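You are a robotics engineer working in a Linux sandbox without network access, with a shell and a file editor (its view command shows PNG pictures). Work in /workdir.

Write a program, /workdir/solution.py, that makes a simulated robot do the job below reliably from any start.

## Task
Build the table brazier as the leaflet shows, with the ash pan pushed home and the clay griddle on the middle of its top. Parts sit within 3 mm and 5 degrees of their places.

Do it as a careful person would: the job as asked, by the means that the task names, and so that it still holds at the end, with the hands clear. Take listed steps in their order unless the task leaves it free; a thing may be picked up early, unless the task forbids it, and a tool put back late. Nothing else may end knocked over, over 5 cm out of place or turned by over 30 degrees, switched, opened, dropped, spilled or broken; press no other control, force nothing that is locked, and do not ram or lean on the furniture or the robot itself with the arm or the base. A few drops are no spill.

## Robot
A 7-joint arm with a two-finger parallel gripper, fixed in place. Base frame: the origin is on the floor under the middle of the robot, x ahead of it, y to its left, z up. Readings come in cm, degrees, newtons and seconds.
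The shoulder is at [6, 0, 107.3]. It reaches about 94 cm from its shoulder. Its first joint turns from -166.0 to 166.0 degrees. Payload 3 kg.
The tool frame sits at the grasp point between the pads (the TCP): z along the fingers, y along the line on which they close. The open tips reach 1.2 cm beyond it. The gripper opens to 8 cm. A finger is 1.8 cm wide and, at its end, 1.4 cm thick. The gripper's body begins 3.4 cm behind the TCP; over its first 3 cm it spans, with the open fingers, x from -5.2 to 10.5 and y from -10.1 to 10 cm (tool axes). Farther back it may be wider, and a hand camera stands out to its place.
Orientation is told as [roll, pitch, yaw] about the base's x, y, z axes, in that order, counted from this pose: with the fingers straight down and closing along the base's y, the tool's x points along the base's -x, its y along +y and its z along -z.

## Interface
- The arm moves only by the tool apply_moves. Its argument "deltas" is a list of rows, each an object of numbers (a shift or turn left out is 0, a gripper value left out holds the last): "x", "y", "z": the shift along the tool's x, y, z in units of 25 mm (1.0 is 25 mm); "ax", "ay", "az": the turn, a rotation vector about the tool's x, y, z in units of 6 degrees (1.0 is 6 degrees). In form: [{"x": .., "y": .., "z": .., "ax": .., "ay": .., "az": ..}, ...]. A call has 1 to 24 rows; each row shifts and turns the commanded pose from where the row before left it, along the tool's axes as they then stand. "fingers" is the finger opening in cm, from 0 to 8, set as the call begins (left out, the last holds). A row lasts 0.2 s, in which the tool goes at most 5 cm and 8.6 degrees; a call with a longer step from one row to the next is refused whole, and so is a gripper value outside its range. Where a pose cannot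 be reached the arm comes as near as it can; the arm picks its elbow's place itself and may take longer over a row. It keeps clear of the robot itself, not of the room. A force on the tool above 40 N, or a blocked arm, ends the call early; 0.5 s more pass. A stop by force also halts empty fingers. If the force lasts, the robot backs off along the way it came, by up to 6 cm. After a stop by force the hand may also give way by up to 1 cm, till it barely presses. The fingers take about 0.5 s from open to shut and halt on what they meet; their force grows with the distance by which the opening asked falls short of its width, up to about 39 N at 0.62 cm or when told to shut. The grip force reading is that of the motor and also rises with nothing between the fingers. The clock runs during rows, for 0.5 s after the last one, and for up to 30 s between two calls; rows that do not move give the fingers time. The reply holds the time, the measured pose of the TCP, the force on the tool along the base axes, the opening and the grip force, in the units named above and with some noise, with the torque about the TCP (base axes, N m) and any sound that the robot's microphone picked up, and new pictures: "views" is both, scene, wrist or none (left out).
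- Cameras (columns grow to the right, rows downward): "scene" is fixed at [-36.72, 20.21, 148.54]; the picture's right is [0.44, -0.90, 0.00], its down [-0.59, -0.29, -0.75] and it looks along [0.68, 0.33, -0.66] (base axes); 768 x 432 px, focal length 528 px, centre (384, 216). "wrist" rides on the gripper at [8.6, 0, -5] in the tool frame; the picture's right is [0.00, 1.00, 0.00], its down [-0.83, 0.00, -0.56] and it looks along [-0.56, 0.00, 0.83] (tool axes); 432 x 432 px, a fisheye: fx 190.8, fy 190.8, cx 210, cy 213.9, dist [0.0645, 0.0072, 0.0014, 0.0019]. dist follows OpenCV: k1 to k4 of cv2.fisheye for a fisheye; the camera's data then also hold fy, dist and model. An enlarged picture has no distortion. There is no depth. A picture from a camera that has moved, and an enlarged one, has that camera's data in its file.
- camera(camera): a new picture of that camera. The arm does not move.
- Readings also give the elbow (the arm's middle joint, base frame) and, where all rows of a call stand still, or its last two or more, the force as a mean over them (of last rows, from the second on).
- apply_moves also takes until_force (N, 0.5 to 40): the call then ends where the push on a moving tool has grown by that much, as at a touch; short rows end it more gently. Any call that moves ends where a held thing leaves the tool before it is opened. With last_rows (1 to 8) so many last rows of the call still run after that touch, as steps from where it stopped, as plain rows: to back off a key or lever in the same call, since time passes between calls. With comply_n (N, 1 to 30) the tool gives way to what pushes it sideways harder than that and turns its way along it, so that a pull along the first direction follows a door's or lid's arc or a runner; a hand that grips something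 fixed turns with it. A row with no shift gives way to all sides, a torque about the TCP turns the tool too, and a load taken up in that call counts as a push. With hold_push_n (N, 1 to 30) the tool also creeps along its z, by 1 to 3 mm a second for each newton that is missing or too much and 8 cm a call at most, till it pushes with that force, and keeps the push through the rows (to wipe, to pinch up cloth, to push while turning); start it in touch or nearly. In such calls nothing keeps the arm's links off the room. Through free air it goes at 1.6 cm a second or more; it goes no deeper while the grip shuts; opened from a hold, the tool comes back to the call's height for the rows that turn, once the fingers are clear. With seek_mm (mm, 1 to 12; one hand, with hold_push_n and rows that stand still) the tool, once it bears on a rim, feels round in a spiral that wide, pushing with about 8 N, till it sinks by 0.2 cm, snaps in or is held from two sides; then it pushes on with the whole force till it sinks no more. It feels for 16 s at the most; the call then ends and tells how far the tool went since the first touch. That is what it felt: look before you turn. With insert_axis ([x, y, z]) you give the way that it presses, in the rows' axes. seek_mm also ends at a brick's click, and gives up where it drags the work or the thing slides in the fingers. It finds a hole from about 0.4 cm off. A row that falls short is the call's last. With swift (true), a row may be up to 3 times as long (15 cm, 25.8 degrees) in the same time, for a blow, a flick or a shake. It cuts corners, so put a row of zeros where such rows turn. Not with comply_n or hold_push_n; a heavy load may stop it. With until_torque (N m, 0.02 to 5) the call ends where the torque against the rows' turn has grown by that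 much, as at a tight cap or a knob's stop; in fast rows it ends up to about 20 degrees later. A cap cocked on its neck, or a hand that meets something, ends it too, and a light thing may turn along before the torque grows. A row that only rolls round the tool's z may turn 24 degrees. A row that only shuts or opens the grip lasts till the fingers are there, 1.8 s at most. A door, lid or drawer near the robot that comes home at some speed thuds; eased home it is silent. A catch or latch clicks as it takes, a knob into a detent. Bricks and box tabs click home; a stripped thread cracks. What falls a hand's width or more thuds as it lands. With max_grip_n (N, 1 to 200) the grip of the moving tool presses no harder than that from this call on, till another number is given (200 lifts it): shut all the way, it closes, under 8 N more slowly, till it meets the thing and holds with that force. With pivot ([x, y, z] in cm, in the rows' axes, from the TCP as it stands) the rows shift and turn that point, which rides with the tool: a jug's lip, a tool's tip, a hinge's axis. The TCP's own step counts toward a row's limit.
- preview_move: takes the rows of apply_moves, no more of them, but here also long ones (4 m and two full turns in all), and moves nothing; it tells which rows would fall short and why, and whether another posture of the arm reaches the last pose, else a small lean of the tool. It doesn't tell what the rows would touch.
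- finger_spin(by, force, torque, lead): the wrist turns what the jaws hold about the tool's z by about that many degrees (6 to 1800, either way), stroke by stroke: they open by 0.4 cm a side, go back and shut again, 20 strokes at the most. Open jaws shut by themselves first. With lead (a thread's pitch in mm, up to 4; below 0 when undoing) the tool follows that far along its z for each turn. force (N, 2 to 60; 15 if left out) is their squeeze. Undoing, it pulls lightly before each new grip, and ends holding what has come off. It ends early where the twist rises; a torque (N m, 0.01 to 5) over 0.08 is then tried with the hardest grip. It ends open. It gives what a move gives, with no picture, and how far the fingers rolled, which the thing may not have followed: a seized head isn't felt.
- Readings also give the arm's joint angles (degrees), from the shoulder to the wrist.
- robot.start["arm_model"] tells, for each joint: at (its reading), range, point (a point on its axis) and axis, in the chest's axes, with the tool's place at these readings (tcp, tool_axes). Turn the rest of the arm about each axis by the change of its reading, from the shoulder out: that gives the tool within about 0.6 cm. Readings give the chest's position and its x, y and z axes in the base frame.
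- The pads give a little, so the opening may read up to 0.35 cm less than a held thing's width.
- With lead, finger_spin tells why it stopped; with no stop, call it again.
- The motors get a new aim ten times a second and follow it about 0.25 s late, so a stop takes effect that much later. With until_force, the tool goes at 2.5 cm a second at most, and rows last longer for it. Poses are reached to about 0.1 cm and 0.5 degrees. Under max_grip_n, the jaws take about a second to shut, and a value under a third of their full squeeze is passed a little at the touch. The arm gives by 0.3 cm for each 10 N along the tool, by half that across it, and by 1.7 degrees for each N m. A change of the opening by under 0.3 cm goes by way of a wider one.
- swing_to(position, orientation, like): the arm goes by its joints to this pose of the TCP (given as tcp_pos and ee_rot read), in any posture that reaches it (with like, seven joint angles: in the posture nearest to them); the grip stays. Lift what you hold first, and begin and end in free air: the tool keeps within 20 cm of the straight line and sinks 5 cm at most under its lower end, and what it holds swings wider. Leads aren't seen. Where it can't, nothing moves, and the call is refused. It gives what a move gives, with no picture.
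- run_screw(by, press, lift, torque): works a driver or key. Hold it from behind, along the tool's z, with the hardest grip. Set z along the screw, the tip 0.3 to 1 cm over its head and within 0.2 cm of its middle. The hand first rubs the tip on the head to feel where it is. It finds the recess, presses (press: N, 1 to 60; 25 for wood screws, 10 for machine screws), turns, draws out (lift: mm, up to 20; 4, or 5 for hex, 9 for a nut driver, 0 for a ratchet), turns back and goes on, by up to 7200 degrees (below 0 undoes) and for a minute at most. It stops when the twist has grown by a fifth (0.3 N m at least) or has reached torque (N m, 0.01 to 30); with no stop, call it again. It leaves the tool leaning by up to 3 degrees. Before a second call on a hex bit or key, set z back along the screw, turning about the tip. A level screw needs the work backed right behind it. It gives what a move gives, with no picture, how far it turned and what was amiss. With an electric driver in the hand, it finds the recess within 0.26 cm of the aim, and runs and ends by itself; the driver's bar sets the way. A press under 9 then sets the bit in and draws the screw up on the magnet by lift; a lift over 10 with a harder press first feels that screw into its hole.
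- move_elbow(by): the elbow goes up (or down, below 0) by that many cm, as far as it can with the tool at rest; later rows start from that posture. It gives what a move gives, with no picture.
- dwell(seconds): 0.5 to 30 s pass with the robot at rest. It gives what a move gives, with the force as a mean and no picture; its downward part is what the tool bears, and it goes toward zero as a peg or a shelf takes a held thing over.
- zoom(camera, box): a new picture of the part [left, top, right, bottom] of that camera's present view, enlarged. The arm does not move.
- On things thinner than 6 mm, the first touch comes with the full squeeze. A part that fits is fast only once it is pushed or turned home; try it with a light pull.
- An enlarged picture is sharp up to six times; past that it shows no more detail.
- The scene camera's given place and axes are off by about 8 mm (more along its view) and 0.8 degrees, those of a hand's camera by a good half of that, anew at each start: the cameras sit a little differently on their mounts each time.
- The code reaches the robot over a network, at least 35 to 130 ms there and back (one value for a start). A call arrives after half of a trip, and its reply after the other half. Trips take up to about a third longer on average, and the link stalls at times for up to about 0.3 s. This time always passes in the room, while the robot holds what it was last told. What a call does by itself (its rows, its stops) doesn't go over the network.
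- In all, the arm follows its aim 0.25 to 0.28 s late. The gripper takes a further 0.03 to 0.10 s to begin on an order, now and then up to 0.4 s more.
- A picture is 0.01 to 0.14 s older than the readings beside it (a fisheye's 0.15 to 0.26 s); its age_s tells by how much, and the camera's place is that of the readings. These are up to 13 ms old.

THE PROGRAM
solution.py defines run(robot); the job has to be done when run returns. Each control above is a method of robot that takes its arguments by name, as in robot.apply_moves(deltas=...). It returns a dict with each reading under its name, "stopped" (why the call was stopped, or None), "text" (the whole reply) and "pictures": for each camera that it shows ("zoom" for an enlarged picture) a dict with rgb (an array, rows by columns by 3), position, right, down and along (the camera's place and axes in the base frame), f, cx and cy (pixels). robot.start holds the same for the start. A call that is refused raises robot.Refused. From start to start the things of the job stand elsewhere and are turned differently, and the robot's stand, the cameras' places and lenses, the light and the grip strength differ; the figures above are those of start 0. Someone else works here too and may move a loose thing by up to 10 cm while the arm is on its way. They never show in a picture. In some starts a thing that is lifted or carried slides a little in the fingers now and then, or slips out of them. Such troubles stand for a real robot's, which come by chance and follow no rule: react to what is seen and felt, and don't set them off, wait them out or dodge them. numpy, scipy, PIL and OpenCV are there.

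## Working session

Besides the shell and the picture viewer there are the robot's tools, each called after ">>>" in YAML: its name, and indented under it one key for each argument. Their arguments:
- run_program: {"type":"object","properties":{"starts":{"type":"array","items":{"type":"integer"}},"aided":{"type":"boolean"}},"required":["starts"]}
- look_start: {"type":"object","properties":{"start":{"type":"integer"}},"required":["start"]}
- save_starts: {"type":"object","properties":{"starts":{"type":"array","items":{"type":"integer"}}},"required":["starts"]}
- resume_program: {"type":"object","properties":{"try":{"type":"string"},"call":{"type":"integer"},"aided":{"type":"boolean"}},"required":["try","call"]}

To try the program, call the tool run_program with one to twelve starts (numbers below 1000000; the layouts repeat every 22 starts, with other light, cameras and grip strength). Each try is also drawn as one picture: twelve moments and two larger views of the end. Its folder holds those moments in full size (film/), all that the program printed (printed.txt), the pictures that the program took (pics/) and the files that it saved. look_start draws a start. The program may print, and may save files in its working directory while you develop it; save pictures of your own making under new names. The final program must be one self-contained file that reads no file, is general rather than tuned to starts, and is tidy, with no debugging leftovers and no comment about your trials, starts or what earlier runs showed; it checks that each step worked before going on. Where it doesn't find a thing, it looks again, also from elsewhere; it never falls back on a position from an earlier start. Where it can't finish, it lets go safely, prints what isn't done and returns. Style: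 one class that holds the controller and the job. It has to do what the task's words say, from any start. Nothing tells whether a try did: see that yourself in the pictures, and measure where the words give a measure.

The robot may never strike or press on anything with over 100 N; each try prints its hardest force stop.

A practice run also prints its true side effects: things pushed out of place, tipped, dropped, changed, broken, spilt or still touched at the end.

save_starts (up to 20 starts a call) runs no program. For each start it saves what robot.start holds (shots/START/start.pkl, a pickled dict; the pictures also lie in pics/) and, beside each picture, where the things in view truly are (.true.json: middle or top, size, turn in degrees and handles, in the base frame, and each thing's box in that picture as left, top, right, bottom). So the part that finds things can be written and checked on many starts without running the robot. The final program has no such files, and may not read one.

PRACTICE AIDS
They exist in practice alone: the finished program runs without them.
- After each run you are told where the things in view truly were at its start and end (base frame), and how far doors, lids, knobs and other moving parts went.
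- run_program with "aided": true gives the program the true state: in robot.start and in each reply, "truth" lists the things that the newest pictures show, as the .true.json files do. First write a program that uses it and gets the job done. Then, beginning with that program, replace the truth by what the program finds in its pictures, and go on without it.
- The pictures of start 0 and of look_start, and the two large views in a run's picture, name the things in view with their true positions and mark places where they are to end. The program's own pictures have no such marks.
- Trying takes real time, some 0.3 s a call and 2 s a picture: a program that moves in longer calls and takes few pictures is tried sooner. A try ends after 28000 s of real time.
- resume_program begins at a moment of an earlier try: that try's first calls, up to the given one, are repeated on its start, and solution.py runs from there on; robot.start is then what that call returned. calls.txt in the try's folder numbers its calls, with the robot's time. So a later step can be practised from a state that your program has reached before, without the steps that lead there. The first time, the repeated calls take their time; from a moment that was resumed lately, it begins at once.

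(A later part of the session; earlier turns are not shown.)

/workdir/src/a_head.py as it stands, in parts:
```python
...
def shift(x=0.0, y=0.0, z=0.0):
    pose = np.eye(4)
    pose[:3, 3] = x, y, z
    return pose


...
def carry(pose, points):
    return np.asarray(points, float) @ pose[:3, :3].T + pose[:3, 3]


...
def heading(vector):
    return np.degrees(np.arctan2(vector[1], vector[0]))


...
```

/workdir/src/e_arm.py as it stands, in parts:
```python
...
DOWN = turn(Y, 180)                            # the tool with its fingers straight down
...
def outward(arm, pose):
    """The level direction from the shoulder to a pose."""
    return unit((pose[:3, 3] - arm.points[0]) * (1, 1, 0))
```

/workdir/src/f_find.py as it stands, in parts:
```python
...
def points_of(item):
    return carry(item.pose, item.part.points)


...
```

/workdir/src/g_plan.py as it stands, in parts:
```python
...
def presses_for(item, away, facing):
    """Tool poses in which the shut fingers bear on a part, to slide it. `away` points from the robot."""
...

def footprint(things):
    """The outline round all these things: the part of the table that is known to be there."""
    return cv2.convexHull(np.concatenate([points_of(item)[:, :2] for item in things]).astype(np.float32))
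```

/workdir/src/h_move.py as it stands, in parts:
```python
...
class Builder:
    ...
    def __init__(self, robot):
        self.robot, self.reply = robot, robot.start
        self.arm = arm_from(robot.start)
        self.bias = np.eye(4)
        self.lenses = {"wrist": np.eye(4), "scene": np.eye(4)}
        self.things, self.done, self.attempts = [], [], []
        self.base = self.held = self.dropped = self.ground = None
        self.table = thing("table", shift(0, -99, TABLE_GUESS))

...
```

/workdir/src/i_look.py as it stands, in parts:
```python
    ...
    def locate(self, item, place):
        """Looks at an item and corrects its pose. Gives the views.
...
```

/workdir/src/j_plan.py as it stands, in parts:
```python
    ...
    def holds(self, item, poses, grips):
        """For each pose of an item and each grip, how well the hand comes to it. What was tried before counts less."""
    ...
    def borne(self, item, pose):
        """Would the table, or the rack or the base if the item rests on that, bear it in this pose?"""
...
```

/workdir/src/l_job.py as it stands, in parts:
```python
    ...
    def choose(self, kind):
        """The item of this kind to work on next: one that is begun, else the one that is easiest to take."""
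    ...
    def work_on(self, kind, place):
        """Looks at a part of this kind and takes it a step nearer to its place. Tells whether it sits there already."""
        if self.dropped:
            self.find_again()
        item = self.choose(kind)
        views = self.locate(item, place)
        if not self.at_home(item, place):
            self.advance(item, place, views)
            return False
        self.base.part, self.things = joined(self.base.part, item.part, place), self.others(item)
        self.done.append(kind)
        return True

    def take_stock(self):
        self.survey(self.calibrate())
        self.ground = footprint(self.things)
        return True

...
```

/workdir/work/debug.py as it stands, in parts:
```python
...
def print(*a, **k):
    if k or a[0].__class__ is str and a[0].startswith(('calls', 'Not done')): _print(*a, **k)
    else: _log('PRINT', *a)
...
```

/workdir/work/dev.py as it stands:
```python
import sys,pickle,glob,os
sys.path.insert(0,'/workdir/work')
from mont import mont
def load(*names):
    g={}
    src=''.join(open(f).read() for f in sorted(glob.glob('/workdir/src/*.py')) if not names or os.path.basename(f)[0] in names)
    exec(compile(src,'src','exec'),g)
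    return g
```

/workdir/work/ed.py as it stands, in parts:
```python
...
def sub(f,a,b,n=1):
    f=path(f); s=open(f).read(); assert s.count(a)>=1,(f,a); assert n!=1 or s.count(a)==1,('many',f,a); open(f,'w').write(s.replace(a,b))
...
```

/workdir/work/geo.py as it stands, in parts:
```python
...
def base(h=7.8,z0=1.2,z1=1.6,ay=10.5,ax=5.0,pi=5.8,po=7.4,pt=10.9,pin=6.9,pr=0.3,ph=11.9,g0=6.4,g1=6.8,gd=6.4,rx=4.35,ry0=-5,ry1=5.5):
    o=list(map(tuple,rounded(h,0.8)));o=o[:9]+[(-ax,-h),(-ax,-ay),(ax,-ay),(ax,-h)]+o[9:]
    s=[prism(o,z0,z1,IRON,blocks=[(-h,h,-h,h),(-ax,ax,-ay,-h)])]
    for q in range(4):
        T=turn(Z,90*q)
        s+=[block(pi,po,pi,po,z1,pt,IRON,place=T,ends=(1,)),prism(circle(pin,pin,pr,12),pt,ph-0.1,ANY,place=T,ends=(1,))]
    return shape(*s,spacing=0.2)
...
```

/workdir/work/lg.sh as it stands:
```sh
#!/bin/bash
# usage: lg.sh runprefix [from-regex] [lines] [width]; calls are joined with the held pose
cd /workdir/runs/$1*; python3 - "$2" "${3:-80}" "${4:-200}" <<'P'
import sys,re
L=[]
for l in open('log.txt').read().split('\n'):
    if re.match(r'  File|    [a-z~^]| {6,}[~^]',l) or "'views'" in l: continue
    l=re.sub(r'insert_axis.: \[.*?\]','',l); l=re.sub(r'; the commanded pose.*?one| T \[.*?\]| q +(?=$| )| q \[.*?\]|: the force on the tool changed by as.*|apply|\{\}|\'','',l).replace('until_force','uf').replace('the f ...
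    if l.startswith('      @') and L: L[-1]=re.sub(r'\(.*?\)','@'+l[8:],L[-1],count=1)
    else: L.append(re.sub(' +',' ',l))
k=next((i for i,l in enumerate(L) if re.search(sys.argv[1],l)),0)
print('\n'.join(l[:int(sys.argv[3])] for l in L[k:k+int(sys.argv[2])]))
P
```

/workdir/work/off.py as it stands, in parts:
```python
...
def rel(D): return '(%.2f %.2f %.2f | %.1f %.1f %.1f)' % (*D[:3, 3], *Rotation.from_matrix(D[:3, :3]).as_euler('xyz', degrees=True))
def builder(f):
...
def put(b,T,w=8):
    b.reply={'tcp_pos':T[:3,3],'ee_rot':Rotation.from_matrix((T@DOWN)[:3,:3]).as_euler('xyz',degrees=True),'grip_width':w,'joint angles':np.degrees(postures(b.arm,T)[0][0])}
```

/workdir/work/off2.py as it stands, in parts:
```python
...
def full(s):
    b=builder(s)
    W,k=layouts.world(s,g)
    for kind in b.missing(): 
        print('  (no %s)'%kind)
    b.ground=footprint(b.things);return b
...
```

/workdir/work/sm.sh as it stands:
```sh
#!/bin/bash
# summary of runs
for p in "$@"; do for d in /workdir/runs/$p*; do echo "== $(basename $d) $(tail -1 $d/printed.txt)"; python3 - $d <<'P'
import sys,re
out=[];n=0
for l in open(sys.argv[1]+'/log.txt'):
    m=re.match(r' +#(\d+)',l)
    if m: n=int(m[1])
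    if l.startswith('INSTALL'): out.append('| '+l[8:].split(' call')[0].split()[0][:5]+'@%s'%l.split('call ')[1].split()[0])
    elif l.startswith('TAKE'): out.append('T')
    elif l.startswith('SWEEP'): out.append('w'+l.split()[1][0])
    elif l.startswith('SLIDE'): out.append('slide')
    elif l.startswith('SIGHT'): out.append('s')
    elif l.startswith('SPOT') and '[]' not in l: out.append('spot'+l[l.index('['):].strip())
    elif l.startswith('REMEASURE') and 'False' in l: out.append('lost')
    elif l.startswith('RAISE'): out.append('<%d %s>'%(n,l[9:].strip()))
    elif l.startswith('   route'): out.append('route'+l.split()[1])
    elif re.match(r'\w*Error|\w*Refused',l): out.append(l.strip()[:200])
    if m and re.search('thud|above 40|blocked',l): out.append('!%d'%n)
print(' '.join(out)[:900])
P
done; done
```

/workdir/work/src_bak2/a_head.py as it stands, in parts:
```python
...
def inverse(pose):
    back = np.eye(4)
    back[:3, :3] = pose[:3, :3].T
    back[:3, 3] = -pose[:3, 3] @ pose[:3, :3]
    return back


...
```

```bash
cd /workdir/work; ./sm.sh 059; ./lg.sh 059_start500 'ROUND call 19[0-9]' 30 180
```

```text
== 059_start500 calls 214 t 462.8 real 841 cpu 144
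| pierc@20 T s wT | handl@50 T s wT | handl@78 T s route-0.2 s wT | draug@111 T s wT | ash@146 T s s | grate@182 slide <190 slide the fingers did not come to bear on the grate> <196 advance the hand cannot get at the grate> <200 advance the hand cannot get at the grate> <204 advance the hand cannot get at the grate> <208 advance the hand cannot get at the grate> <212 advance the hand cannot get at the grate>
== 059_start501 calls 273 t 560.5 real 852 cpu 119
| pierc@20 T s | handl@45 T s | handl@70 slide T s s | draug@113 T s wT | ash@141 T s s | grate@175 slide T s s | pot@214 T s s s | gridd@248 T s s
== 059_start502 calls 311 t 720.8 real 1041 cpu 164
spot['grate'] spot['grate'] spot['grate'] | pierc@28 T s wT | handl@59 T s | handl@87 slide slide slide T s route-0.2 s | draug@156 T s | ash@183 T s s route-0.7 | grate@217 slide T s s | pot@262 T s s | gridd@287 T s s
== 059_start503 calls 306 t 673.3 real 1005 cpu 160
| pierc@20 T s wT | handl@49 T s wT | handl@79 T s s wT | draug@127 T s wT | ash@160 T s s | grate@195 T s <208 travel the grate slipped out of the fingers> lost T s s | pot@247 T s s s route-0.7 | gridd@280 T s s route-0.7
== 059_start504 calls 370 t 804.8 real 1142 cpu 200
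| pierc@20 T s | handl@45 T s s wT | handl@94 slide T s s | draug@137 T s | ash@162 T s s route-0.7 | grate@200 slide slide T s !236 <236 travel the grate slipped out of the fingers> T <252 glide the grate slipped out of the fingers> T s s s | pot@290 T s s s s | gridd@342 T s s
== 059_start505 calls 294 t 565.6 real 871 cpu 115
| pierc@20 T s wT | handl@52 T route-0.2 s wT | handl@81 slide T s s wT | draug@128 T s wT | ash@167 T s s route-0.7 | grate@201 slide T s s | pot@243 T s s | gridd@268 T s s
== 059_start506 calls 339 t 740.8 real 1041 cpu 162
| pierc@20 T s | handl@45 T s wT | handl@82 slide T <105 take the handle wall slipped out of the fingers> slide slide T s route-0.2 s | draug@165 T s | ash@190 T s s route-0.7 | grate@225 slide T s s | pot@270 T s s s | gridd@313 T s s
== 059_start507 calls 373 t 774.3 real 1153 cpu 207
| pierc@20 T s wT | handl@47 T s wT | handl@74 slide T s s wF s wF s wF s wF s wF s wF s !178 !180 !182 !184 !187 | draug@196 T s wT | ash@228 T s s | grate@266 slide <274 slide the fingers did not come to bear on the grate> slide T s s | pot@318 T s s s | gridd@349 T s s
== 059_start508 calls 305 t 633.0 real 949 cpu 145
| pierc@20 T s | handl@48 T s | handl@75 slide T s s wT | draug@122 T s wT | ash@150 T lost <155 take the ash pan is no longer where it was> T s T s s | grate@212 slide T s s | pot@251 T s s | gridd@276 T s s
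== 059_start509 calls 312 t 629.4 real 921 cpu 134
| pierc@20 T s wT | handl@50 T s wT | handl@78 slide slide T s s wT | draug@146 T s | ash@175 T s s | grate@211 slide T s s s | pot@255 T s s | gridd@285 T s route-0.7 s
== 059_start510 calls 264 t 594.7 real 908 cpu 140
| pierc@20 T s | handl@46 T s route-0.7 s wT | handl@77 slide T s route-0.2 s | draug@124 T s | ash@149 T s s | grate@183 lost T s s | pot@214 T s s | gridd@238 T s s
== 059_start511 calls 266 t 564.5 real 890 cpu 128
| pierc@20 T s wT | handl@52 T s | handl@79 T s route-0.2 s | draug@114 T s | ash@139 T s s | grate@173 slide T s s | pot@211 T s s | gridd@239 T s route-0.7 s
ROUND call 191
 #192 t386.9 3 (29.68 15.94 14.03 | -0.1 -20.0 -6.1) F [0.8, -0.4, 0.5] w 1.49 0.1
REMEASURE grate True (36.56 23.79 0.09 | 0.0 0.0 156.7) change (0.77 -8.50 0.01 | 0.0 0.0 -0.3) d028_re_grate
 #195 t393.0 9 (34.26 20.14 14.03 | 0.1 -20.5 55.7) F [-0.7, -0.3, 0.4] w 1.49 0.1 
REMEASURE grate True (36.60 23.80 0.08 | 0.0 0.0 156.6) change (-0.03 -0.03 -0.01 | 0.0 0.0 -0.2) d029_re_grate
RAISE in advance the hand cannot get at the grate
PRINT the hand cannot get at the grate
 #198 t408.5 6 {uf: 10, fingers: 2.99} (34.18 20.16 17.95 | 0.2 -20.4 55.5) F [-0.3, 0.7, -1.1] w 3.01 0.1
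ROUND call 198
 #199 t409.9 3 (34.19 20.15 13.98 | -0.1 -19.8 55.7) F [0.3, 0.1, 0.1] w 3.01 0.1
REMEASURE grate True (36.61 23.80 0.08 | 0.0 0.0 156.6) change (-0.01 0.00 -0.00 | 0.0 -0.0 0.0) d030_re_grate
RAISE in advance the hand cannot get at the grate
PRINT the hand cannot get at the grate
 #202 t422.4 6 {uf: 10, fingers: 4.51} (34.20 20.14 18.01 | -0.2 -19.7 55.7) F [0.1, -0.4, -1.0] w 4.5 0.1
ROUND call 202
 #203 t423.9 3 (34.28 20.19 13.97 | -0.3 -20.1 55.7) F [0.1, -0.2, -0.4] w 4.5 0.0
REMEASURE grate True (36.61 23.82 0.08 | 0.0 0.0 156.6) change (0.01 -0.02 -0.00 | 0.0 -0.0 0.0) d031_re_grate
RAISE in advance the hand cannot get at the grate
PRINT the hand cannot get at the grate
 #206 t436.0 6 {uf: 10, fingers: 6.0} (34.29 20.17 17.94 | -0.3 -20.2 55.7) F [-0.6, 0.6, 0.4] w 5.97 0.1
ROUND call 206
 #207 t437.4 3 (34.29 20.21 13.98 | -0.1 -20.4 55.5) F [0.6, -0.6, 0.3] w 5.97 0.1
REMEASURE grate True (36.62 23.81 0.08 | 0.0 0.0 156.6) change (-0.01 0.00 -0.00 | 0.0 -0.0 -0.0) d032_re_grate
RAISE in advance the hand cannot get at the grate
PRINT the hand cannot get at the grate
 #210 t449.1 5 {uf: 10, fingers: 7.47} (34.20 20.19 18.04 | -0.1 -20.4 55.6) F [-0.8, -0.1, 1.0] w 7.5 0.1
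ROUND call 210
 #211 t450.4 3 (34.25 20.13 13.86 | 0.1 -19.9 56.0) F [0.9, 0.9, 0.8] w 7.5 0.1
REMEASURE grate True (36.60 23.82 0.08 | 0.0 -0.0 156.6) change (0.02 -0.00 -0.00 | 0.0 -0.0 0.0) d033_re_grate
RAISE in advance the hand cannot get at the grate
```

```bash
cd /workdir/work; cat e25.py e31.py off.py xone.py; ls ../runs/059_start500 | grep state
```

```text
from off import *
# e25.py RUN/stateN.pkl : what the planner would do
for f in sys.argv[1:]:
    b,views=builder('/workdir/runs/'+f); B=inverse(b.base.pose); log=[]
    if not views: put(b,b.base.pose@shift(0,0,25)@DOWN)
    kind,place=STEPS[len(b.done)]
    it=b.choose(kind); print(f,[(rel(B@t.pose),t is it) for t in b.things if t.kind==kind])
    class Stop(Exception): pass
    def take(item,grip,views):
        log.append('TAKE %s open %.1f scoop %.0f short %.1f cost %.2f merit %.1f'%(rel(grip.carried@DOWN),grip.opening,gap(grip.pose,grip.carried)[1],grip.short,grip.cost,b.holds(item,[item.pose],[grip])[0,0]))
        if hasattr(grip,"place"): raise Stop
    def slide(item,press,off,views): log.append('SLIDE %s %s at %s'%((B[:3,:3]@off).round(1),'shove'*(press.way is not None),rel(B@press.pose@DOWN))); item.pose=shift(*off)@item.pose
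    def put_down(pose): log.append('PUT '+rel(B@pose)); it.pose=pose; it.fallen=True
    b.take,b.slide,b.put_down=take,slide,put_down; t=time.time()
    try:
        for _ in range(3): b.advance(it,place,[])
    except Stop: pass
    except RuntimeError as e: log.append(str(e))
    print('   %.0fs'%(time.time()-t),*log,flush=True)
from off import *
b,_=builder('/workdir/runs/059_start500/state197.pkl'); put(b,b.base.pose@shift(0,0,25)@DOWN); B=inverse(b.base.pose)
it=b.choose('grate'); print(rel(B@it.pose), b.borne(it,it.pose))
pr=presses_for(it,outward(b.arm,it.pose),heading(b.base.pose[:3,0])); m=b.holds(it,[np.eye(4)],pr)[0]; print(len(pr),np.sort(m)[-5:])
import sys,glob,pickle,time,re,numpy as np
from dev import load
M=load(); globals().update({k:v for k,v in M.items() if not k.startswith('__')})
START=pickle.load(open('/workdir/shots/0/start.pkl','rb'))
def rel(D): return '(%.2f %.2f %.2f | %.1f %.1f %.1f)' % (*D[:3, 3], *Rotation.from_matrix(D[:3, :3]).as_euler('xyz', degrees=True))
def builder(f):
    d=pickle.load(open(glob.glob(f)[0],'rb')); views,st=d if isinstance(d,tuple) else ([],d)
    views=[Record(**dict(v,rgb=v['rgb'].astype(np.float32))) for v in views]
    b=Builder(Record(start=START)); vars(b).update(st['rest']); b.lenses=st['lenses']; b.bias=np.eye(4)
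    b.things=[Record(part=(FALLEN if t.get('fallen') else SHAPES)[t['kind']], **{k:(Record(**v) if isinstance(v,dict) else v) for k,v in t.items()}) for t in st['things']]
    for t in b.things: t.fallen=getattr(t,'fallen',False)
    b.base=b.things[0]; b.table.pose=st.get('table',b.base.pose@shift(y=-18.9)); b.held=next((t for t,h in zip(b.things,st['held']) if h),None)
    for k,p in STEPS[:len(b.done)]: b.base.part=joined(b.base.part,SHAPES[k],p)
    if views: put(b,views[0].hand[0],5.15)
    return b,views
def put(b,T,w=8):
    b.reply={'tcp_pos':T[:3,3],'ee_rot':Rotation.from_matrix((T@DOWN)[:3,:3]).as_euler('xyz',degrees=True),'grip_width':w,'joint angles':np.degrees(postures(b.arm,T)[0][0])}
def EXPERIMENT(b):
    _print('installed', b.install(*STEPS[len(b.done)]))
state107.pkl
state111.pkl
state143.pkl
state146.pkl
state171.pkl
state179.pkl
state182.pkl
state191.pkl
state198.pkl
state20.pkl
state202.pkl
state206.pkl
state210.pkl
state47.pkl
state50.pkl
state75.pkl
state78.pkl
```

```bash
cd /workdir/work; cat > e31.py <<'E'
from off import *
b,_=builder('/workdir/runs/059_start500/state198.pkl'); put(b,b.base.pose@shift(0,0,25)@DOWN); B=inverse(b.base.pose)
it=b.choose('grate'); print(rel(B@it.pose), rel(it.pose), b.borne(it,it.pose), 'dist from shoulder',np.linalg.norm(it.pose[:3,3]-b.arm.points[0]))
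print('ground',carry(B,np.c_[b.ground[:,0],np.full(len(b.ground),74)])[:,:2].round(0).tolist())
pr=presses_for(it,outward(b.arm,it.pose),heading(b.base.pose[:3,0])); m=b.holds(it,[np.eye(4)],pr)[0]; print(len(pr),np.sort(m)[-5:])
for t in b.things: print(t.kind, rel(B@t.pose))
E
python3 e31.py; ./lg.sh 059_start500 'INSTALL grate' 16 170; cat ../src/e_arm.py | head -120
```

```text
(36.60 23.80 0.08 | 0.0 0.0 156.6) (95.08 17.40 73.96 | 0.0 -0.0 111.8) False dist from shoulder 96.69348024316855
ground [[41.0, 19.0], [24.0, 35.0], [24.0, 35.0], [19.0, 35.0], [-13.0, 35.0], [-17.0, 35.0], [-18.0, 35.0], [-33.0, 19.0], [-33.0, 19.0], [-33.0, 17.0], [-33.0, 8.0], [-33.0, 5.0], [-33.0, 4.0], [-30.0, -12.0], [-30.0, -12.0], [-30.0, -12.0], [-30.0, -13.0], [-30.0, -13.0], [-30.0, -13.0], [-30.0, -13.0], [-30.0, -14.0], [-29.0, -14.0], [-29.0, -14.0], [-29.0, -14.0], [-29.0, -15.0], [-29.0, -15.0], [-29.0, -15.0], [-29.0, -15.0], [-28.0, -16.0], [-28.0, -16.0], [-28.0, -16.0], [-28.0, -16.0], [-28.0, -16.0], [-27.0, -17.0], [-27.0, -17.0], [-27.0, -17.0], [-27.0, -17.0], [-26.0, -17.0], [-26.0, -18.0], [-26.0, -18.0], [-26.0, -18.0], [-25.0, -18.0], [-25.0, -18.0], [-25.0, -18.0], [-25.0, -18.0], [-24.0, -18.0], [-24.0, -18.0], [-24.0, -18.0], [-24.0, -19.0], [-23.0, -19.0], [-23.0, -19.0], [-23.0, -19.0], [-22.0, -19.0], [-22.0, -19.0], [-22.0, -19.0], [-22.0, -19.0], [13.0, -17.0], [35.0, -15.0], [35.0, -15.0], [36.0, -15.0], [37.0, -14.0], [40.0, -11.0], [42.0, 18.0], [42.0, 18.0], [42.0, 19.0]]
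608 [0.31693568 0.31693568 0.5158287  0.62520099 0.72858808]
base (-0.00 0.00 0.00 | 0.0 0.0 0.0)
leaflet (3.00 20.31 0.63 | 60.6 0.1 -0.1)
pot frame (-25.05 11.62 0.09 | -0.0 -0.0 91.0)
griddle (-21.91 -10.42 0.10 | -0.0 -0.0 67.8)
rack (18.94 -7.51 0.10 | 0.0 -0.0 9.8)
grate (36.60 23.80 0.08 | 0.0 0.0 156.6)
INSTALL grate call 182 cpu 83
ROUND call 182
 #183 t368.2 12 (29.69 15.87 14.02 | 0.1 -20.0 -6.2) F [0.3, -0.7, -0.2] w 0.01 24.9 
REMEASURE grate True (33.97 15.67 0.09 | -0.0 0.0 157.1) change (-0.01 -0.10 -0.00 | 0.0 -0.0 0.0) d026_re_grate
SLIDE grate (34.42 15.67 4.48 | 0.0 -20.0 -0.0) [-2.8 -2.8 0. ] 
 #186 t376.1 3 {fingers: 0.0} (34.48 15.60 10.63 | 0.1 -20.2 -0.3) F [0.5, -0.2, -0.4] w 0.01 24.5
REMEASURE grate True (33.96 15.66 0.09 | -0.0 0.0 157.1) change (-0.00 0.01 -0.00 | 0.0 -0.0 0.0) d027_re_grate
 #189 t380.4 7 {uf: 5} (34.53 15.55 4.99 | 0.0 -20.2 0.2) F [0.3, 0.3, -0.4] w 0.01 24.1 
 #190 t383.2 11 {uf: 4} (34.56 15.61 3.91 | 0.0 -20.2 0.2) F [-0.5, 0.0, -0.4] w 0.01 24.2 
RAISE in slide the fingers did not come to bear on the grate
PRINT the fingers did not come to bear on the grate
 #191 t385.4 6 {uf: 10, fingers: 1.51} (34.57 15.62 7.91 | 0.0 -20.2 0.2) F [-0.6, 0.4, 0.1] w 1.49 0.0
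ROUND call 191
 #192 t386.9 3 (29.68 15.94 14.03 | -0.1 -20.0 -6.1) F [0.8, -0.4, 0.5] w 1.49 0.1
REMEASURE grate True (36.56 23.79 0.09 | 0.0 0.0 156.7) change (0.77 -8.50 0.01 | 0.0 0.0 -0.3) d028_re_grate
 #195 t393.0 9 (34.26 20.14 14.03 | 0.1 -20.5 55.7) F [-0.7, -0.3, 0.4] w 1.49 0.1 
# ---------------------------------------------------------------- arm and hand

DOWN = turn(Y, 180)                            # the tool with its fingers straight down
TIP = 1.15                                     # how far the finger tips reach beyond the TCP
CAMERA_MOUNT = shift(8.62, 0, -5.04) @ turn(Y, -34.27) @ turn(Z, 90)
HAND = np.array([[(-2.3, -10.2, -6), (2.3, 10.2, -3.4)], [(-3.1, -10.2, -10.5), (3.1, 10.2, -6)],
                 [(-5.3, -1.8, -8.8), (-2, 1.8, -3.9)], [(6.9, -1.4, -9), (10.6, 1.4, -4.6)],
                 [(3, -0.7, -10.2), (7, 0.7, -6.5)], [(-4.5, -9.5, -15), (4.5, 10.2, -10.5)]])


def hand_boxes(opening):
    """The hand's body and fingers in the tool frame."""
    finger = np.array([[(-0.9, 0, -0.6), (0.9, 1.4, TIP)], [(-1, 0.4, -1.4), (1, 1.9, -0.6)],
                       [(-1.05, 0.4, -3.4), (1.05, 2.5, -1.4)]]) + opening / 2 * Y
    return np.concatenate([HAND, finger, np.sort(finger * (1, -1, 1), axis=1)])


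def blocks_at(pose, boxes):
    """Boxes as rows of centre, three axes and half sizes."""
    rows = np.empty((len(boxes), 5, 3))
    rows[:, 0], rows[:, 1:4], rows[:, 4] = carry(pose, boxes.mean(1)), pose[:3, :3].T, np.ptp(boxes, axis=1) / 2
    return rows


def clearance(these, those):
    """The least gap between two sets of blocks, below zero if they overlap (separating axes)."""
    radius = np.linalg.norm(these[:, None, 4], axis=2) + np.linalg.norm(those[:, 4], axis=1)
    i, j = np.nonzero(np.linalg.norm(these[:, None, 0] - those[:, 0], axis=2) < radius + 4)
    if not len(i):
        return 4.0
    a, b = these[i], those[j]
    mixed = np.cross(a[:, 1:4, None], b[:, None, 1:4]).reshape(-1, 9, 3)
    axes = np.concatenate([a[:, 1:4], b[:, 1:4], unit(mixed + 1e-7 * a[:, 1:2])], 1)
    width = sum(np.abs(axes @ c[:, 1:4].transpose(0, 2, 1)) @ c[:, 4, :, None] for c in (a, b))
    apart = np.abs(axes @ (a[:, 0] - b[:, 0])[:, :, None]) - width
    return min(4.0, float(apart.max(1).min()))


def lowest(blocks):
    return float(np.min(blocks[:, 0, 2] - np.sum(np.abs(blocks[:, 1:4, 2]) * blocks[:, 4], 1)))


def arm_from(start):
    """The arm's joints in the robot's frame, from the readings at the start."""
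    model, chest = start["arm_model"], np.array(start["chest position"])
    tool = shift(*(chest + model["tcp"]))
    tool[:3, :3] = Rotation.from_matrix(np.transpose(model["tool_axes"])).as_matrix()
    return Record(at=np.radians(model["at"]), limits=np.radians(model["range"]).T, tool=tool,
                  points=chest + model["point"], axes=unit(np.array(model["axis"])))


def forward(arm, joints):
    """For rows of joint angles (radians): tool poses, and each joint's point and axis."""
    frame = np.tile(np.eye(4), (len(joints), 1, 1))
    points, axes = np.empty((2, len(joints), 7, 3))
    for n, (point, axis) in enumerate(zip(arm.points, arm.axes)):
        points[:, n], axes[:, n] = frame[:, :3, :3] @ point + frame[:, :3, 3], frame[:, :3, :3] @ axis
        angle = (joints[:, n] - arm.at[n])[:, None, None]
        skew = np.cross(np.eye(3), axis)
        step = np.tile(np.eye(4), (len(joints), 1, 1))
        step[:, :3, :3] += np.sin(angle) * skew + (1 - np.cos(angle)) * (skew @ skew)
        step[:, :3, 3] = point - step[:, :3, :3] @ point
        frame = frame @ step
    return frame @ arm.tool, points, axes


def postures(arm, poses, seeds=None):
    """Joint angles with the elbow up for these tool poses, and for each the room left (degrees).

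    The room is the least distance of a joint from its end or of the elbow from straight;
    it is below zero where the pose is out of reach.
    """
    poses = np.reshape(poses, (-1, 4, 4))
    low, high = arm.limits.copy()
    low[3], low[5] = np.radians(27), np.radians(-20)
    if seeds is None:
        bearing = heading((poses[:, :3, 3] - 12 * poses[:, :3, 2] - arm.points[0]).T)
        level = Rotation.from_matrix(poses[:, :3, :3] @ DOWN[:3, :3]).as_quat()
        yaw = 2 * np.degrees(np.arctan2(level[:, 2], level[:, 3]))
        seeds = np.tile([0.0, 25, 0, 100, 0, 60, 0], (len(poses), 1))
        seeds[:, 0], seeds[:, 6] = bearing, wrap(bearing - yaw + 45) - 45
        seeds = np.radians(seeds)
    joints = np.array(np.broadcast_to(seeds, (len(poses), 7)))
    for sweep in range(40):
        reached, points, axes = forward(arm, joints)
        twist = Rotation.from_matrix(poses[:, :3, :3] @ reached[:, :3, :3].transpose(0, 2, 1)).as_rotvec()
        error = np.c_[poses[:, :3, 3] - reached[:, :3, 3], 30 * twist]
        jacobian = np.concatenate([np.cross(axes, reached[:, None, :3, 3] - points), 30 * axes], 2)
        wish = 0.3 * (np.exp(-5 * (joints - low)) - np.exp(-5 * (high - joints)))
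        wish[:, 2] -= 0.3 * joints[:, 2]
        wish *= sweep < 30
        square = jacobian.transpose(0, 2, 1) @ jacobian + np.eye(6) * (8 if sweep < 12 else 0.5)
        rest = error[..., None] - jacobian.transpose(0, 2, 1) @ wish[..., None]
        step = wish + (jacobian @ np.linalg.solve(square, rest))[..., 0]
        step /= np.maximum(1, np.abs(step).max(1, keepdims=True) / 0.35)
        joints = np.clip(joints + step, low, high)
    room = np.degrees(np.minimum(joints - low, high - joints).min(1))
    return joints, np.where(np.linalg.norm(error, axis=1) < 0.05, room, -1.0)


def wrist_blocks(arm, joints):
    """Blocks round the forearm and the wrist."""
    _, (points,), (axes,) = forward(arm, joints[None])
    offset = unit(points[6] - points[5] - axes[6] * np.dot(points[6] - points[5], axes[6]))
    return np.array([[points[5] + 4.2 * offset, offset, axes[5], axes[6], (9.4, 5.5, 6)],
                     [points[5] - 14 * axes[4], axes[4], axes[5], np.cross(axes[4], axes[5]), (18, 10, 5)]])


def outward(arm, pose):
    """The level direction from the shoulder to a pose."""
    return unit((pose[:3, 3] - arm.points[0]) * (1, 1, 0))
```

```bash
cd /workdir/work; cp -r ../src src_bak10; cat ed.py; python3 - <<'E'
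from ed import *
sub('g','''def footprint(things):
    """The outline round all these things: the part of the table that is known to be there."""
    return cv2.convexHull(np.concatenate([points_of(item)[:, :2] for item in things]).astype(np.float32))''','''def footprint(outline, things):
    """An outline widened to take in these things: the part of the table that is known to be there."""
    points = [np.reshape(outline, (-1, 2))] + [points_of(item)[:, :2] for item in things if not item.fallen]
    return cv2.convexHull(np.concatenate(points).astype(np.float32))''')
sub('h','''        self.things, self.done, self.attempts = [], [], []
        self.base = self.held = self.dropped = self.ground = None''','''        self.things, self.done, self.attempts, self.ground = [], [], [], []
        self.base = self.held = self.dropped = None''')
sub('l','''        views = self.locate(item, place)
''','''        views = self.locate(item, place)
        self.ground = footprint(self.ground, self.things)
''')
sub('l','''        self.ground = footprint(self.things)
''','''        self.ground = footprint([], self.things)
''')
E
cat > e31.py <<'E'
from off import *
b,_=builder('/workdir/runs/059_start500/state198.pkl'); put(b,b.base.pose@shift(0,0,25)@DOWN); B=inverse(b.base.pose)
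b.ground=footprint(b.ground,b.things)
it=b.choose('grate'); print(rel(B@it.pose), rel(it.pose), b.borne(it,it.pose))
E
python3 e31.py; sed -i 's/    kind,place=STEPS\[len(b.done)\]/    kind,place=STEPS[len(b.done)]; b.ground=footprint(b.ground,b.things)/' e25.py; python3 e25.py 059_start500/state198.pkl
```

```text
import glob
def path(f): return f if '/' in f else glob.glob('/workdir/src/'+f+'*')[0]
def sub(f,a,b,n=1):
    f=path(f); s=open(f).read(); assert s.count(a)>=1,(f,a); assert n!=1 or s.count(a)==1,('many',f,a); open(f,'w').write(s.replace(a,b))
def cut(f,a,b,new):
    f=path(f); s=open(f).read(); i=s.index(a); j=s.index(b,i+1) if b else len(s); open(f,'w').write(s[:i]+new+s[j:])
(36.60 23.80 0.08 | 0.0 0.0 156.6) (95.08 17.40 73.96 | 0.0 -0.0 111.8) True
059_start500/state198.pkl [('(36.60 23.80 0.08 | 0.0 0.0 156.6)', True)]
   5s SLIDE [ -6.  -10.4   0. ]  at (33.90 20.04 1.93 | -0.0 -30.0 90.0) TAKE (-0.00 0.00 2.65 | 0.0 -0.0 0.0) open 3.0 scoop 0 short 0.0 cost 0.00 merit 1.5
```

```bash
cd /workdir/work; ./lg.sh 059_start507 'TAKE handle wall.*open 6' 125 175 | grep -v '^ BASE' | cut -c1-175
```

```text
TAKE handle wall (-0.00 1.70 7.08 | -0.0 60.0 90.0) open 6.800000000000001 scoop 46 short 0.0
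 #91 t204.9 4 {fingers: 6.8} (16.05 11.22 8.57 | -0.5 1.0 -24.9) F [0.2, 0.1, -0.7] w 6.78 0.1
REMEASURE handle wall True (22.02 8.39 2.45 | 104.5 -0.2 -114.4) change (0.01 -0.01 -0.01 | -0.2 0.1 -0.3) d015_re_handle_wall
 #94 t208.1 3 {uf: 6} (15.94 11.20 4.84 | -0.4 1.5 -24.3) F [-0.4, -0.3, 0.5] w 6.78 0.0
 #95 t209.8 6 {uf: 5} (15.89 11.04 2.62 | -0.5 1.5 -24.3) F [1.0, 0.3, 1.0] w 6.78 0.1
 #96 t211.4 4 {fingers: 0.0} (15.86 11.02 2.60 | -0.0 1.4 -24.3) F [-0.41, -0.03, 0.05] w 5.22 24.0
 #97 t215.4 17 {uf: 15} (16.29 11.09 7.12 | -0.5 30.1 -24.7) F [-0.6, -0.8, -1.1] w 5.17 23.8 
 #98 t217.2 6 {uf: 15} @(18.24 10.23 2.93 | 29.9 -0.3 -114.4) F [0.1, -0.3, -2.4] w 5.17 23.2
 #99 t218.4 3 (16.34 11.13 10.12 | -0.5 30.0 -24.6) F [0.05, 0.09, -2.22] w 5.17 23.3
SIGHT handle wall base (-0.00 0.00 0.00 | 0.0 0.0 -0.0) item (18.28 10.21 2.83 | 29.9 -0.3 -114.3) from grip (-0.16 -0.01 0.23 | -0.1 -0.0 -0.0) [0.79/150] d016_sight_handle_w
 #101 t225.9 24 (4.82 3.83 21.26 | -0.3 39.9 86.8) F [-0.6, 0.7, -1.8] w 5.17 23.8 
 #102 t229.9 17 (-6.78 0.08 19.72 | 0.1 46.6 -179.9) F [1.3, 0.0, -0.9] w 5.12 21.6 
SIGHT handle wall base (0.03 0.05 -0.01 | 0.0 -0.0 0.1) item (-7.12 -0.06 11.99 | 20.0 0.7 90.1) from grip (-0.10 -0.02 0.65 | -0.3 -6.6 -0.7) [0.74/129, 0.84/129, 0.85/211] d
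 #106 t240.3 5 {uf: 6} @(-6.66 0.04 11.36 | 12.6 0.3 89.9) F [0.2, 0.8, -2.8] w 5.12 21.7
 #107 t241.1 1 {uf: 6} @(-6.61 0.00 11.24 | 13.1 -0.0 89.9) F [-0.1, 0.9, -2.9] w 5.12 22.0
 #108 t241.9 1 {uf: 6} @(-6.61 0.00 11.24 | 13.1 -0.0 89.9) F [0.2, 0.2, -2.4] w 5.12 21.6
 #109 t242.7 1 {uf: 6} @(-6.67 -0.08 11.28 | 13.1 -0.0 89.9) F [-0.2, -0.3, -3.3] w 5.12 22.3
 #110 t244.7 10 {uf: 3} @(-6.65 -0.02 10.93 | 13.0 -0.2 89.9) F [-0.5, 0.2, -0.1] w 5.12 21.9 STOP 7
 #111 t245.9 3 {hold_push_n: 2, } (-7.13 -0.06 18.65 | -1.4 53.5 178.6) F [0.0, -0.3, -0.6] w 5.12 21.7
 #112 t247.1 3 {hold_push_n: 2, } (-7.13 -0.06 18.65 | -1.4 53.5 178.6) F [0.2, 0.1, -1.4] w 5.12 21.5
 #113 t248.3 3 {hold_push_n: 2, } (-6.97 -0.01 18.60 | -1.4 53.5 178.6) F [-0.1, -1.0, -0.4] w 5.12 21.6
 #114 t249.5 3 {hold_push_n: 2, } (-6.89 -0.03 18.63 | -1.4 53.5 178.6) F [0.5, 1.3, -0.7] w 5.12 21.6
SWEEP False (-6.29 -0.00 10.89 | 13.1 -0.2 89.9)
 #115 t250.3 1 @(-6.26 -0.09 11.61 | 13.1 -0.0 89.9) F [0.7, -0.2, -3.3] w 5.12 21.8
SIGHT handle wall base (-0.06 -0.05 -0.00 | 0.0 0.0 0.4) item (-7.03 -0.01 11.75 | 19.9 -0.5 89.8) from grip (0.00 0.08 0.63 | 0.2 -13.5 -0.5) [0.61/150, 0.56/150, 0.74/210] d
 #119 t261.0 5 {uf: 6} @(-6.79 -0.03 11.33 | 13.0 -0.3 90.1) F [0.4, 0.1, -1.9] w 5.12 22.1
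 #120 t263.2 11 {uf: 3} @(-6.74 0.07 10.98 | 13.0 -0.5 90.1) F [0.4, 0.0, 0.1] w 5.12 21.7 STOP 8
 #121 t264.4 3 {hold_push_n: 2, } (-7.43 0.09 18.56 | -1.6 60.4 178.3) F [0.3, -0.6, -1.0] w 5.12 21.6
 #122 t265.6 3 {hold_push_n: 2, } (-7.26 0.09 18.55 | -1.5 60.4 178.4) F [1.2, -0.6, -0.5] w 5.12 21.8
 #123 t266.8 3 {hold_push_n: 2, } (-7.19 0.05 18.55 | -1.5 60.4 178.4) F [0.8, 0.0, -0.6] w 5.12 22.2
 #124 t267.9 3 {hold_push_n: 2, } (-7.11 0.12 18.56 | -1.5 60.4 178.4) F [0.1, -1.0, 0.6] w 5.12 21.7
SWEEP False (-6.42 0.10 10.98 | 13.0 -0.5 90.1)
 #125 t268.7 1 @(-6.33 -0.02 11.65 | 13.1 -0.3 90.1) F [0.2, 0.4, -2.2] w 5.12 20.9
SIGHT handle wall base (-0.03 -0.02 -0.01 | 0.0 -0.0 0.1) item (-6.92 0.01 11.73 | 18.2 -0.5 90.2) from grip (0.06 0.09 0.65 | 0.3 -18.6 -0.5) [0.71/149, 0.74/149, 0.73/210] d
 #129 t277.7 4 {uf: 6} @(-6.83 -0.01 11.45 | 13.2 -0.0 90.2) F [-0.1, -0.3, -3.4] w 5.12 21.6
 #130 t278.5 1 {uf: 6} @(-6.67 -0.01 11.26 | 12.9 0.3 90.2) F [-0.1, 0.7, -0.9] w 5.12 21.9
 #131 t280.3 10 {uf: 3} @(-6.59 0.03 11.08 | 12.9 0.1 90.1) F [-0.4, -0.6, 0.6] w 5.12 21.5 STOP 6
 #132 t281.5 3 {hold_push_n: 2, } (-7.22 0.20 18.55 | 0.0 65.7 179.6) F [0.1, -0.3, -1.0] w 5.12 21.5
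 #133 t282.7 3 {hold_push_n: 2, } (-7.15 0.12 18.55 | -0.2 65.7 179.6) F [-0.9, 0.4, -1.2] w 5.12 21.7
 #134 t283.9 3 {hold_push_n: 2, } (-6.97 0.19 18.50 | -0.4 65.7 179.4) F [-0.3, 0.1, 1.3] w 5.12 21.9
 #135 t285.1 3 {hold_push_n: 2, } (-6.88 0.13 18.47 | -0.3 65.7 179.4) F [0.4, 0.4, -1.1] w 5.12 21.1
SWEEP False (-6.12 -0.02 10.98 | 12.9 0.0 90.1)
 #136 t285.9 1 @(-6.03 0.05 11.75 | 13.0 0.0 90.1) F [-0.1, 0.4, -2.0] w 5.12 21.7
SIGHT handle wall base (-0.00 0.03 -0.01 | 0.0 0.0 -0.1) item (-6.86 0.08 11.82 | 19.9 -0.0 90.2) from grip (0.11 0.07 0.69 | 0.4 -25.5 -0.5) [0.72/151, 0.71/151, 0.69/211] d0
 #140 t295.4 5 {uf: 6} @(-6.81 0.23 11.31 | 13.0 0.1 89.9) F [0.9, -0.1, -2.4] w 5.12 21.8
 #141 t297.7 11 {uf: 3} @(-6.82 0.32 11.01 | 13.0 -0.2 90.0) F [0.0, 0.3, -0.5] w 5.11 21.8 STOP 8
 #142 t298.9 3 {hold_push_n: 2, } (-7.57 0.33 18.40 | -1.0 72.5 178.6) F [0.1, 1.0, -0.5] w 5.11 21.5
 #143 t300.1 3 {hold_push_n: 2, } (-7.47 0.39 18.42 | -0.7 72.5 178.8) F [0.8, -0.8, 0.3] w 5.12 21.6
 #144 t301.2 3 {hold_push_n: 2, } (-7.38 0.34 18.40 | -0.8 72.5 178.7) F [0.0, 0.4, -0.5] w 5.12 21.9
 #145 t302.4 3 {hold_push_n: 2, } (-7.20 0.34 18.37 | -0.7 72.5 178.8) F [-0.3, -0.1, -0.5] w 5.12 21.6
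SWEEP False (-6.38 0.27 10.98 | 13.0 -0.1 89.9)
 #146 t303.2 1 @(-6.42 0.25 11.79 | 13.1 0.1 89.9) F [0.0, 0.5, -2.2] w 5.12 22.1
SIGHT handle wall base (0.02 -0.03 -0.01 | -0.0 -0.0 0.0) item (-7.08 0.25 11.85 | 18.8 0.1 90.0) from grip (0.15 0.05 0.73 | 0.4 -31.3 -0.5) [0.72/153, 0.69/153, 0.79/211] d0
 #150 t312.6 4 {uf: 6} @(-6.85 -0.28 11.37 | 13.0 0.2 90.1) F [-0.4, 0.1, -2.2] w 5.12 21.8
 #151 t313.4 1 {uf: 6} @(-6.72 -0.36 11.25 | 13.0 0.2 90.1) F [0.1, -0.4, -2.4] w 5.12 21.3
 #152 t314.2 1 {uf: 6} @(-6.79 -0.23 11.27 | 13.0 0.2 90.1) F [-0.1, 0.9, -1.8] w 5.12 21.4
 #153 t316.1 10 {uf: 3} @(-6.81 -0.23 10.97 | 13.0 0.2 89.9) F [-0.6, -0.8, -3.0] w 5.12 21.7 STOP 7
 #154 t317.3 3 {hold_push_n: 2, } (-7.58 -0.07 18.20 | 0.8 78.3 -179.7) F [0.2, -0.2, -1.4] w 5.12 21.8
 #155 t318.5 3 {hold_push_n: 2, } (-7.50 -0.08 18.17 | 0.2 78.6 179.6) F [0.3, -0.7, -0.4] w 5.12 21.8
 #156 t319.7 3 {hold_push_n: 2, } (-7.39 -0.09 18.16 | 0.0 78.6 179.3) F [0.2, -0.6, -0.2] w 5.12 21.3
 #157 t320.9 3 {hold_push_n: 2, } (-7.18 -0.07 18.15 | -0.2 78.6 179.1) F [0.9, -3.0, -1.0] w 5.12 21.6
SWEEP False (-6.24 -0.21 10.87 | 12.6 0.1 89.8)
 #158 t321.7 1 @(-6.27 -0.19 11.70 | 12.7 -0.1 89.9) F [0.5, -0.2, -2.6] w 5.12 21.7
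SIGHT handle wall base (0.01 0.06 -0.01 | -0.0 -0.0 -0.3) item (-7.18 -0.25 11.80 | 20.5 0.4 89.9) from grip (0.17 -0.00 0.81 | 0.1 -39.0 -0.8) [0.72/150, 0.71/150, 0.85/210] 
 #162 t330.9 5 {uf: 6} @(-7.03 0.01 11.30 | 13.2 0.2 89.9) F [-0.7, -0.3, -1.5] w 5.12 21.4
 #163 t331.7 1 {uf: 6} @(-6.98 0.03 11.29 | 13.0 0.1 89.9) F [0.0, 0.2, -2.3] w 5.12 21.5
 #164 t333.3 10 {uf: 3} @(-6.90 0.04 11.03 | 12.9 -0.1 89.9) F [-0.3, 0.3, -0.3] w 5.12 22.1 STOP 5
 #165 t334.5 3 {hold_push_n: 2, } (-7.78 0.03 18.12 | -10.4 85.9 169.4) F [-0.2, 0.5, 0.1] w 5.12 21.1
 #166 t335.7 3 {hold_push_n: 2, } (-7.70 0.09 18.12 | -10.2 85.9 169.5) F [0.6, 0.0, 0.1] w 5.12 21.4
 #167 t336.9 3 {hold_push_n: 2, } (-7.62 0.04 18.11 | -10.1 85.9 169.7) F [0.4, 1.5, 0.2] w 5.12 22.1
 #168 t338.1 3 {hold_push_n: 2, } (-7.45 0.06 18.08 | -9.8 85.9 170.0) F [-0.1, 0.4, -0.2] w 5.12 21.3
SWEEP False (-6.49 0.01 10.96 | 13.0 -0.0 90.0)
 #169 t339.1 1 @(-6.49 -0.02 11.80 | 13.1 0.1 90.0) F [-0.4, -0.3, -1.4] w 5.12 21.0
SIGHT handle wall base (0.00 0.03 -0.00 | 0.0 -0.0 -0.1) item (-7.01 -0.04 11.84 | 17.2 0.2 89.9) from grip (0.21 -0.02 0.82 | -0.1 -43.2 -0.9) [0.64/148, 0.50/148, 0.84/211] 
 #173 t348.2 3 {uf: 6} @(-6.53 -0.04 11.31 | 13.1 0.0 90.4) F [-0.2, 0.6, -2.1] w 5.12 21.7
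 #174 t351.0 11 {uf: 3} @(-6.45 0.02 10.53 | 13.1 0.0 90.2) F [0.4, 0.5, -1.4] w 5.12 21.2 
 #175 t353.4 9 {uf: 4} (-8.95 0.04 16.81 | -176.0 76.9 4.2) F [0.5, -0.9, -3.3] w 5.12 21.5 
 #176 t354.9 6 {uf: 4} @(-6.46 0.08 9.82 | 0.2 -0.0 90.1) F [0.9, -1.3, -1.8] w 5.12 21.5 STOP 5
 #177 t356.3 4 {hold_push_n: 4, , comply_n: 1.5} (-8.97 0.04 15.94 | -175.9 76.9 4.2) F [0.47, -0.41, -2.35] w 5.12 21.5
 #178 t360.6 18 {uf: 6} @(-6.55 0.07 3.10 | 0.1 -0.2 90.0) F [-1.7, -3.4, -3.3] w 5.12 21.6 STOP 18: the arm was blocked (hand on something outside) 
 #179 t361.9 4 {comply_n: 1.5} (-9.07 0.06 9.74 | -175.5 76.9 4.5) F [-0.68, -3.11, -3.46] w 5.12 21.2
 #180 t363.0 3 {uf: 6} @(-6.55 0.08 3.10 | 0.1 -0.3 90.0) F [-0.6, -2.2, -2.1] w 5.12 21.6 STOP 3: the arm was blocked (hand on something outside) 
 #181 t364.4 4 {comply_n: 1.5} (-9.07 0.06 9.74 | -175.1 76.9 4.9) F [-1.23, -3.8, -3.15] w 5.12 20.6
 #182 t365.5 3 {uf: 6} @(-6.56 0.08 3.09 | 0.1 -0.3 89.9) F [0.7, -3.4, -3.0] w 5.12 21.6 STOP 3: the arm was blocked (hand on something outside) 
 #183 t366.8 4 {comply_n: 1.5} (-9.08 0.07 9.73 | -175.1 76.9 4.8) F [0.5, -3.88, -3.04] w 5.12 21.3
 #184 t367.8 3 {uf: 6} @(-6.56 0.09 3.09 | 0.1 -0.3 89.9) F [1.0, -5.0, -3.6] w 5.12 21.8 STOP 2: the arm was blocked (hand on something outside) 
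 #185 t369.2 4 {comply_n: 1.5} (-9.09 0.07 9.73 | -175.1 76.9 4.8) F [0.12, -4.86, -2.84] w 5.12 21.0
 #186 t371.1 3 {fingers: 6.8} (-9.09 0.10 9.79 | -174.5 76.8 5.5) F [0.16, -0.18, -0.53] w 6.8 0.0
 #187 t372.0 5 {uf: 10} (-9.14 0.16 9.78 | -174.8 76.9 5.2) F [0.1, 0.0, -0.2] w 6.8 0.1 STOP 2: the arm was blocked 
AGAIN call 187
 #188 t377.1 21 (-5.02 3.87 23.36 | -0.1 19.8 65.1) F [-0.8, -0.5, 0.2] w 6.8 0.1 
 #190 t380.8 11 (-10.91 0.37 23.28 | -0.0 -4.9 -4.6) F [-0.4, 0.0, -1.2] w 6.8 0.0 
 #192 t386.2 19 (-4.08 -2.68 23.44 | -0.4 -4.7 135.3) F [0.3, 0.5, -0.4] w 6.8 0.0 
REMEASURE griddle True (-20.51 -6.55 0.11 | -0.0 0.0 19.5) change (-0.10 0.02 -0.00 | 0.0 -0.0 -1.1) d024_re_griddle
FOUND handle wall 0.80 (-6.66 0.05 1.81 | 0.6 -0.4 90.1) fallen False placed True d025_again
ROUND call 193
 #194 t409.5 22 (-7.76 0.38 19.34 | -0.1 -4.8 -24.3) F [0.0, 0.2, 0.0] w 6.8 0.0 
REMEASURE handle wall True (-6.72 0.06 2.05 | -0.3 -0.3 90.2) change (0.02 0.06 0.25 | -0.9 0.1 0.0) d026_re_handle_wall
INSTALL draught wall call 196 cpu 131
ROUND call 196
 #197 t413.5 9 (14.21 -15.21 18.01 | -0.0 -20.0 36.1) F [-0.5, -0.2, 0.0] w 6.8 0.0 
REMEASURE draught wall True (17.75 -12.65 0.92 | 0.3 0.0 -2.6) change (-0.02 0.08 0.00 | -0.1 0.0 0.1) d027_re_draught_wall
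TAKE draught wall (0.00 -0.00 6.65 | 0.0 -0.0 180.0) open 1.3 scoop 0 short 0.0
 #200 t420.9 19 {fingers: 1.3} (17.61 -12.67 13.44 | -0.1 0.2 177.4) F [1.0, 0.1, 0.4] w 1.31 0.1 
REMEASURE draught wall True (17.74 -12.66 0.92 | 0.3 0.0 -2.6) change (-0.01 -0.01 0.00 | -0.0 -0.0 -0.0) d028_re_draught_wall
 #203 t424.0 3 {uf: 6} (17.65 -12.68 10.13 | -0.1 0.1 177.7) F [-0.6, -0.2, 0.6] w 1.31 0.0
 #204 t426.0 7 {uf: 5} (17.59 -12.57 7.48 | 0.0 0.1 177.6) F [0.3, 0.1, -0.2] w 1.31 0.1 
 #205 t427.6 4 {fingers: 0.0} (17.60 -12.61 7.50 | 0.0 0.1 177.6) F [0.03, -0.43, 0.13] w 0.25 23.6
 #206 t429.6 7 {uf: 15} @(17.85 -12.75 3.95 | 0.1 0.0 -2.3) F [0.9, 0.2, -1.0] w 0.25 23.9 
 #207 t430.8 3 (17.71 -12.69 10.51 | 0.0 0.1 177.6) F [-0.21, 0.26, -1.53] w 0.25 24.4
 #208 t434.9 16 (-0.13 -6.53 18.57 | 0.2 -0.2 179.8) F [0.9, 0.4, -1.0] w 0.25 24.1 
SIGHT draught wall base (-0.03 0.08 0.00 | 0.0 -0.0 0.1) item (0.10 -6.64 12.03 | -0.1 0.1 -0.4) from grip (0.14 -0.00 -0.09 | 0.0 0.0 0.0) [0.82/128, 0.72/128, 0.98/82] d029_
 #212 t442.7 2 {uf: 6} @(0.02 -6.47 11.31 | 0.3 -0.2 0.0) F [-0.8, 0.0, -1.0] w 0.25 24.1
 #213 t443.5 1 {uf: 6} @(-0.01 -6.55 11.40 | 0.3 -0.2 0.1) F [0.7, 0.4, -1.0] w 0.25 23.5
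 #214 t445.4 15 {uf: 3} @(0.05 -6.45 11.04 | 0.3 -0.2 0.1) F [1.1, -0.9, -0.9] w 0.25 24.0 STOP 7
```

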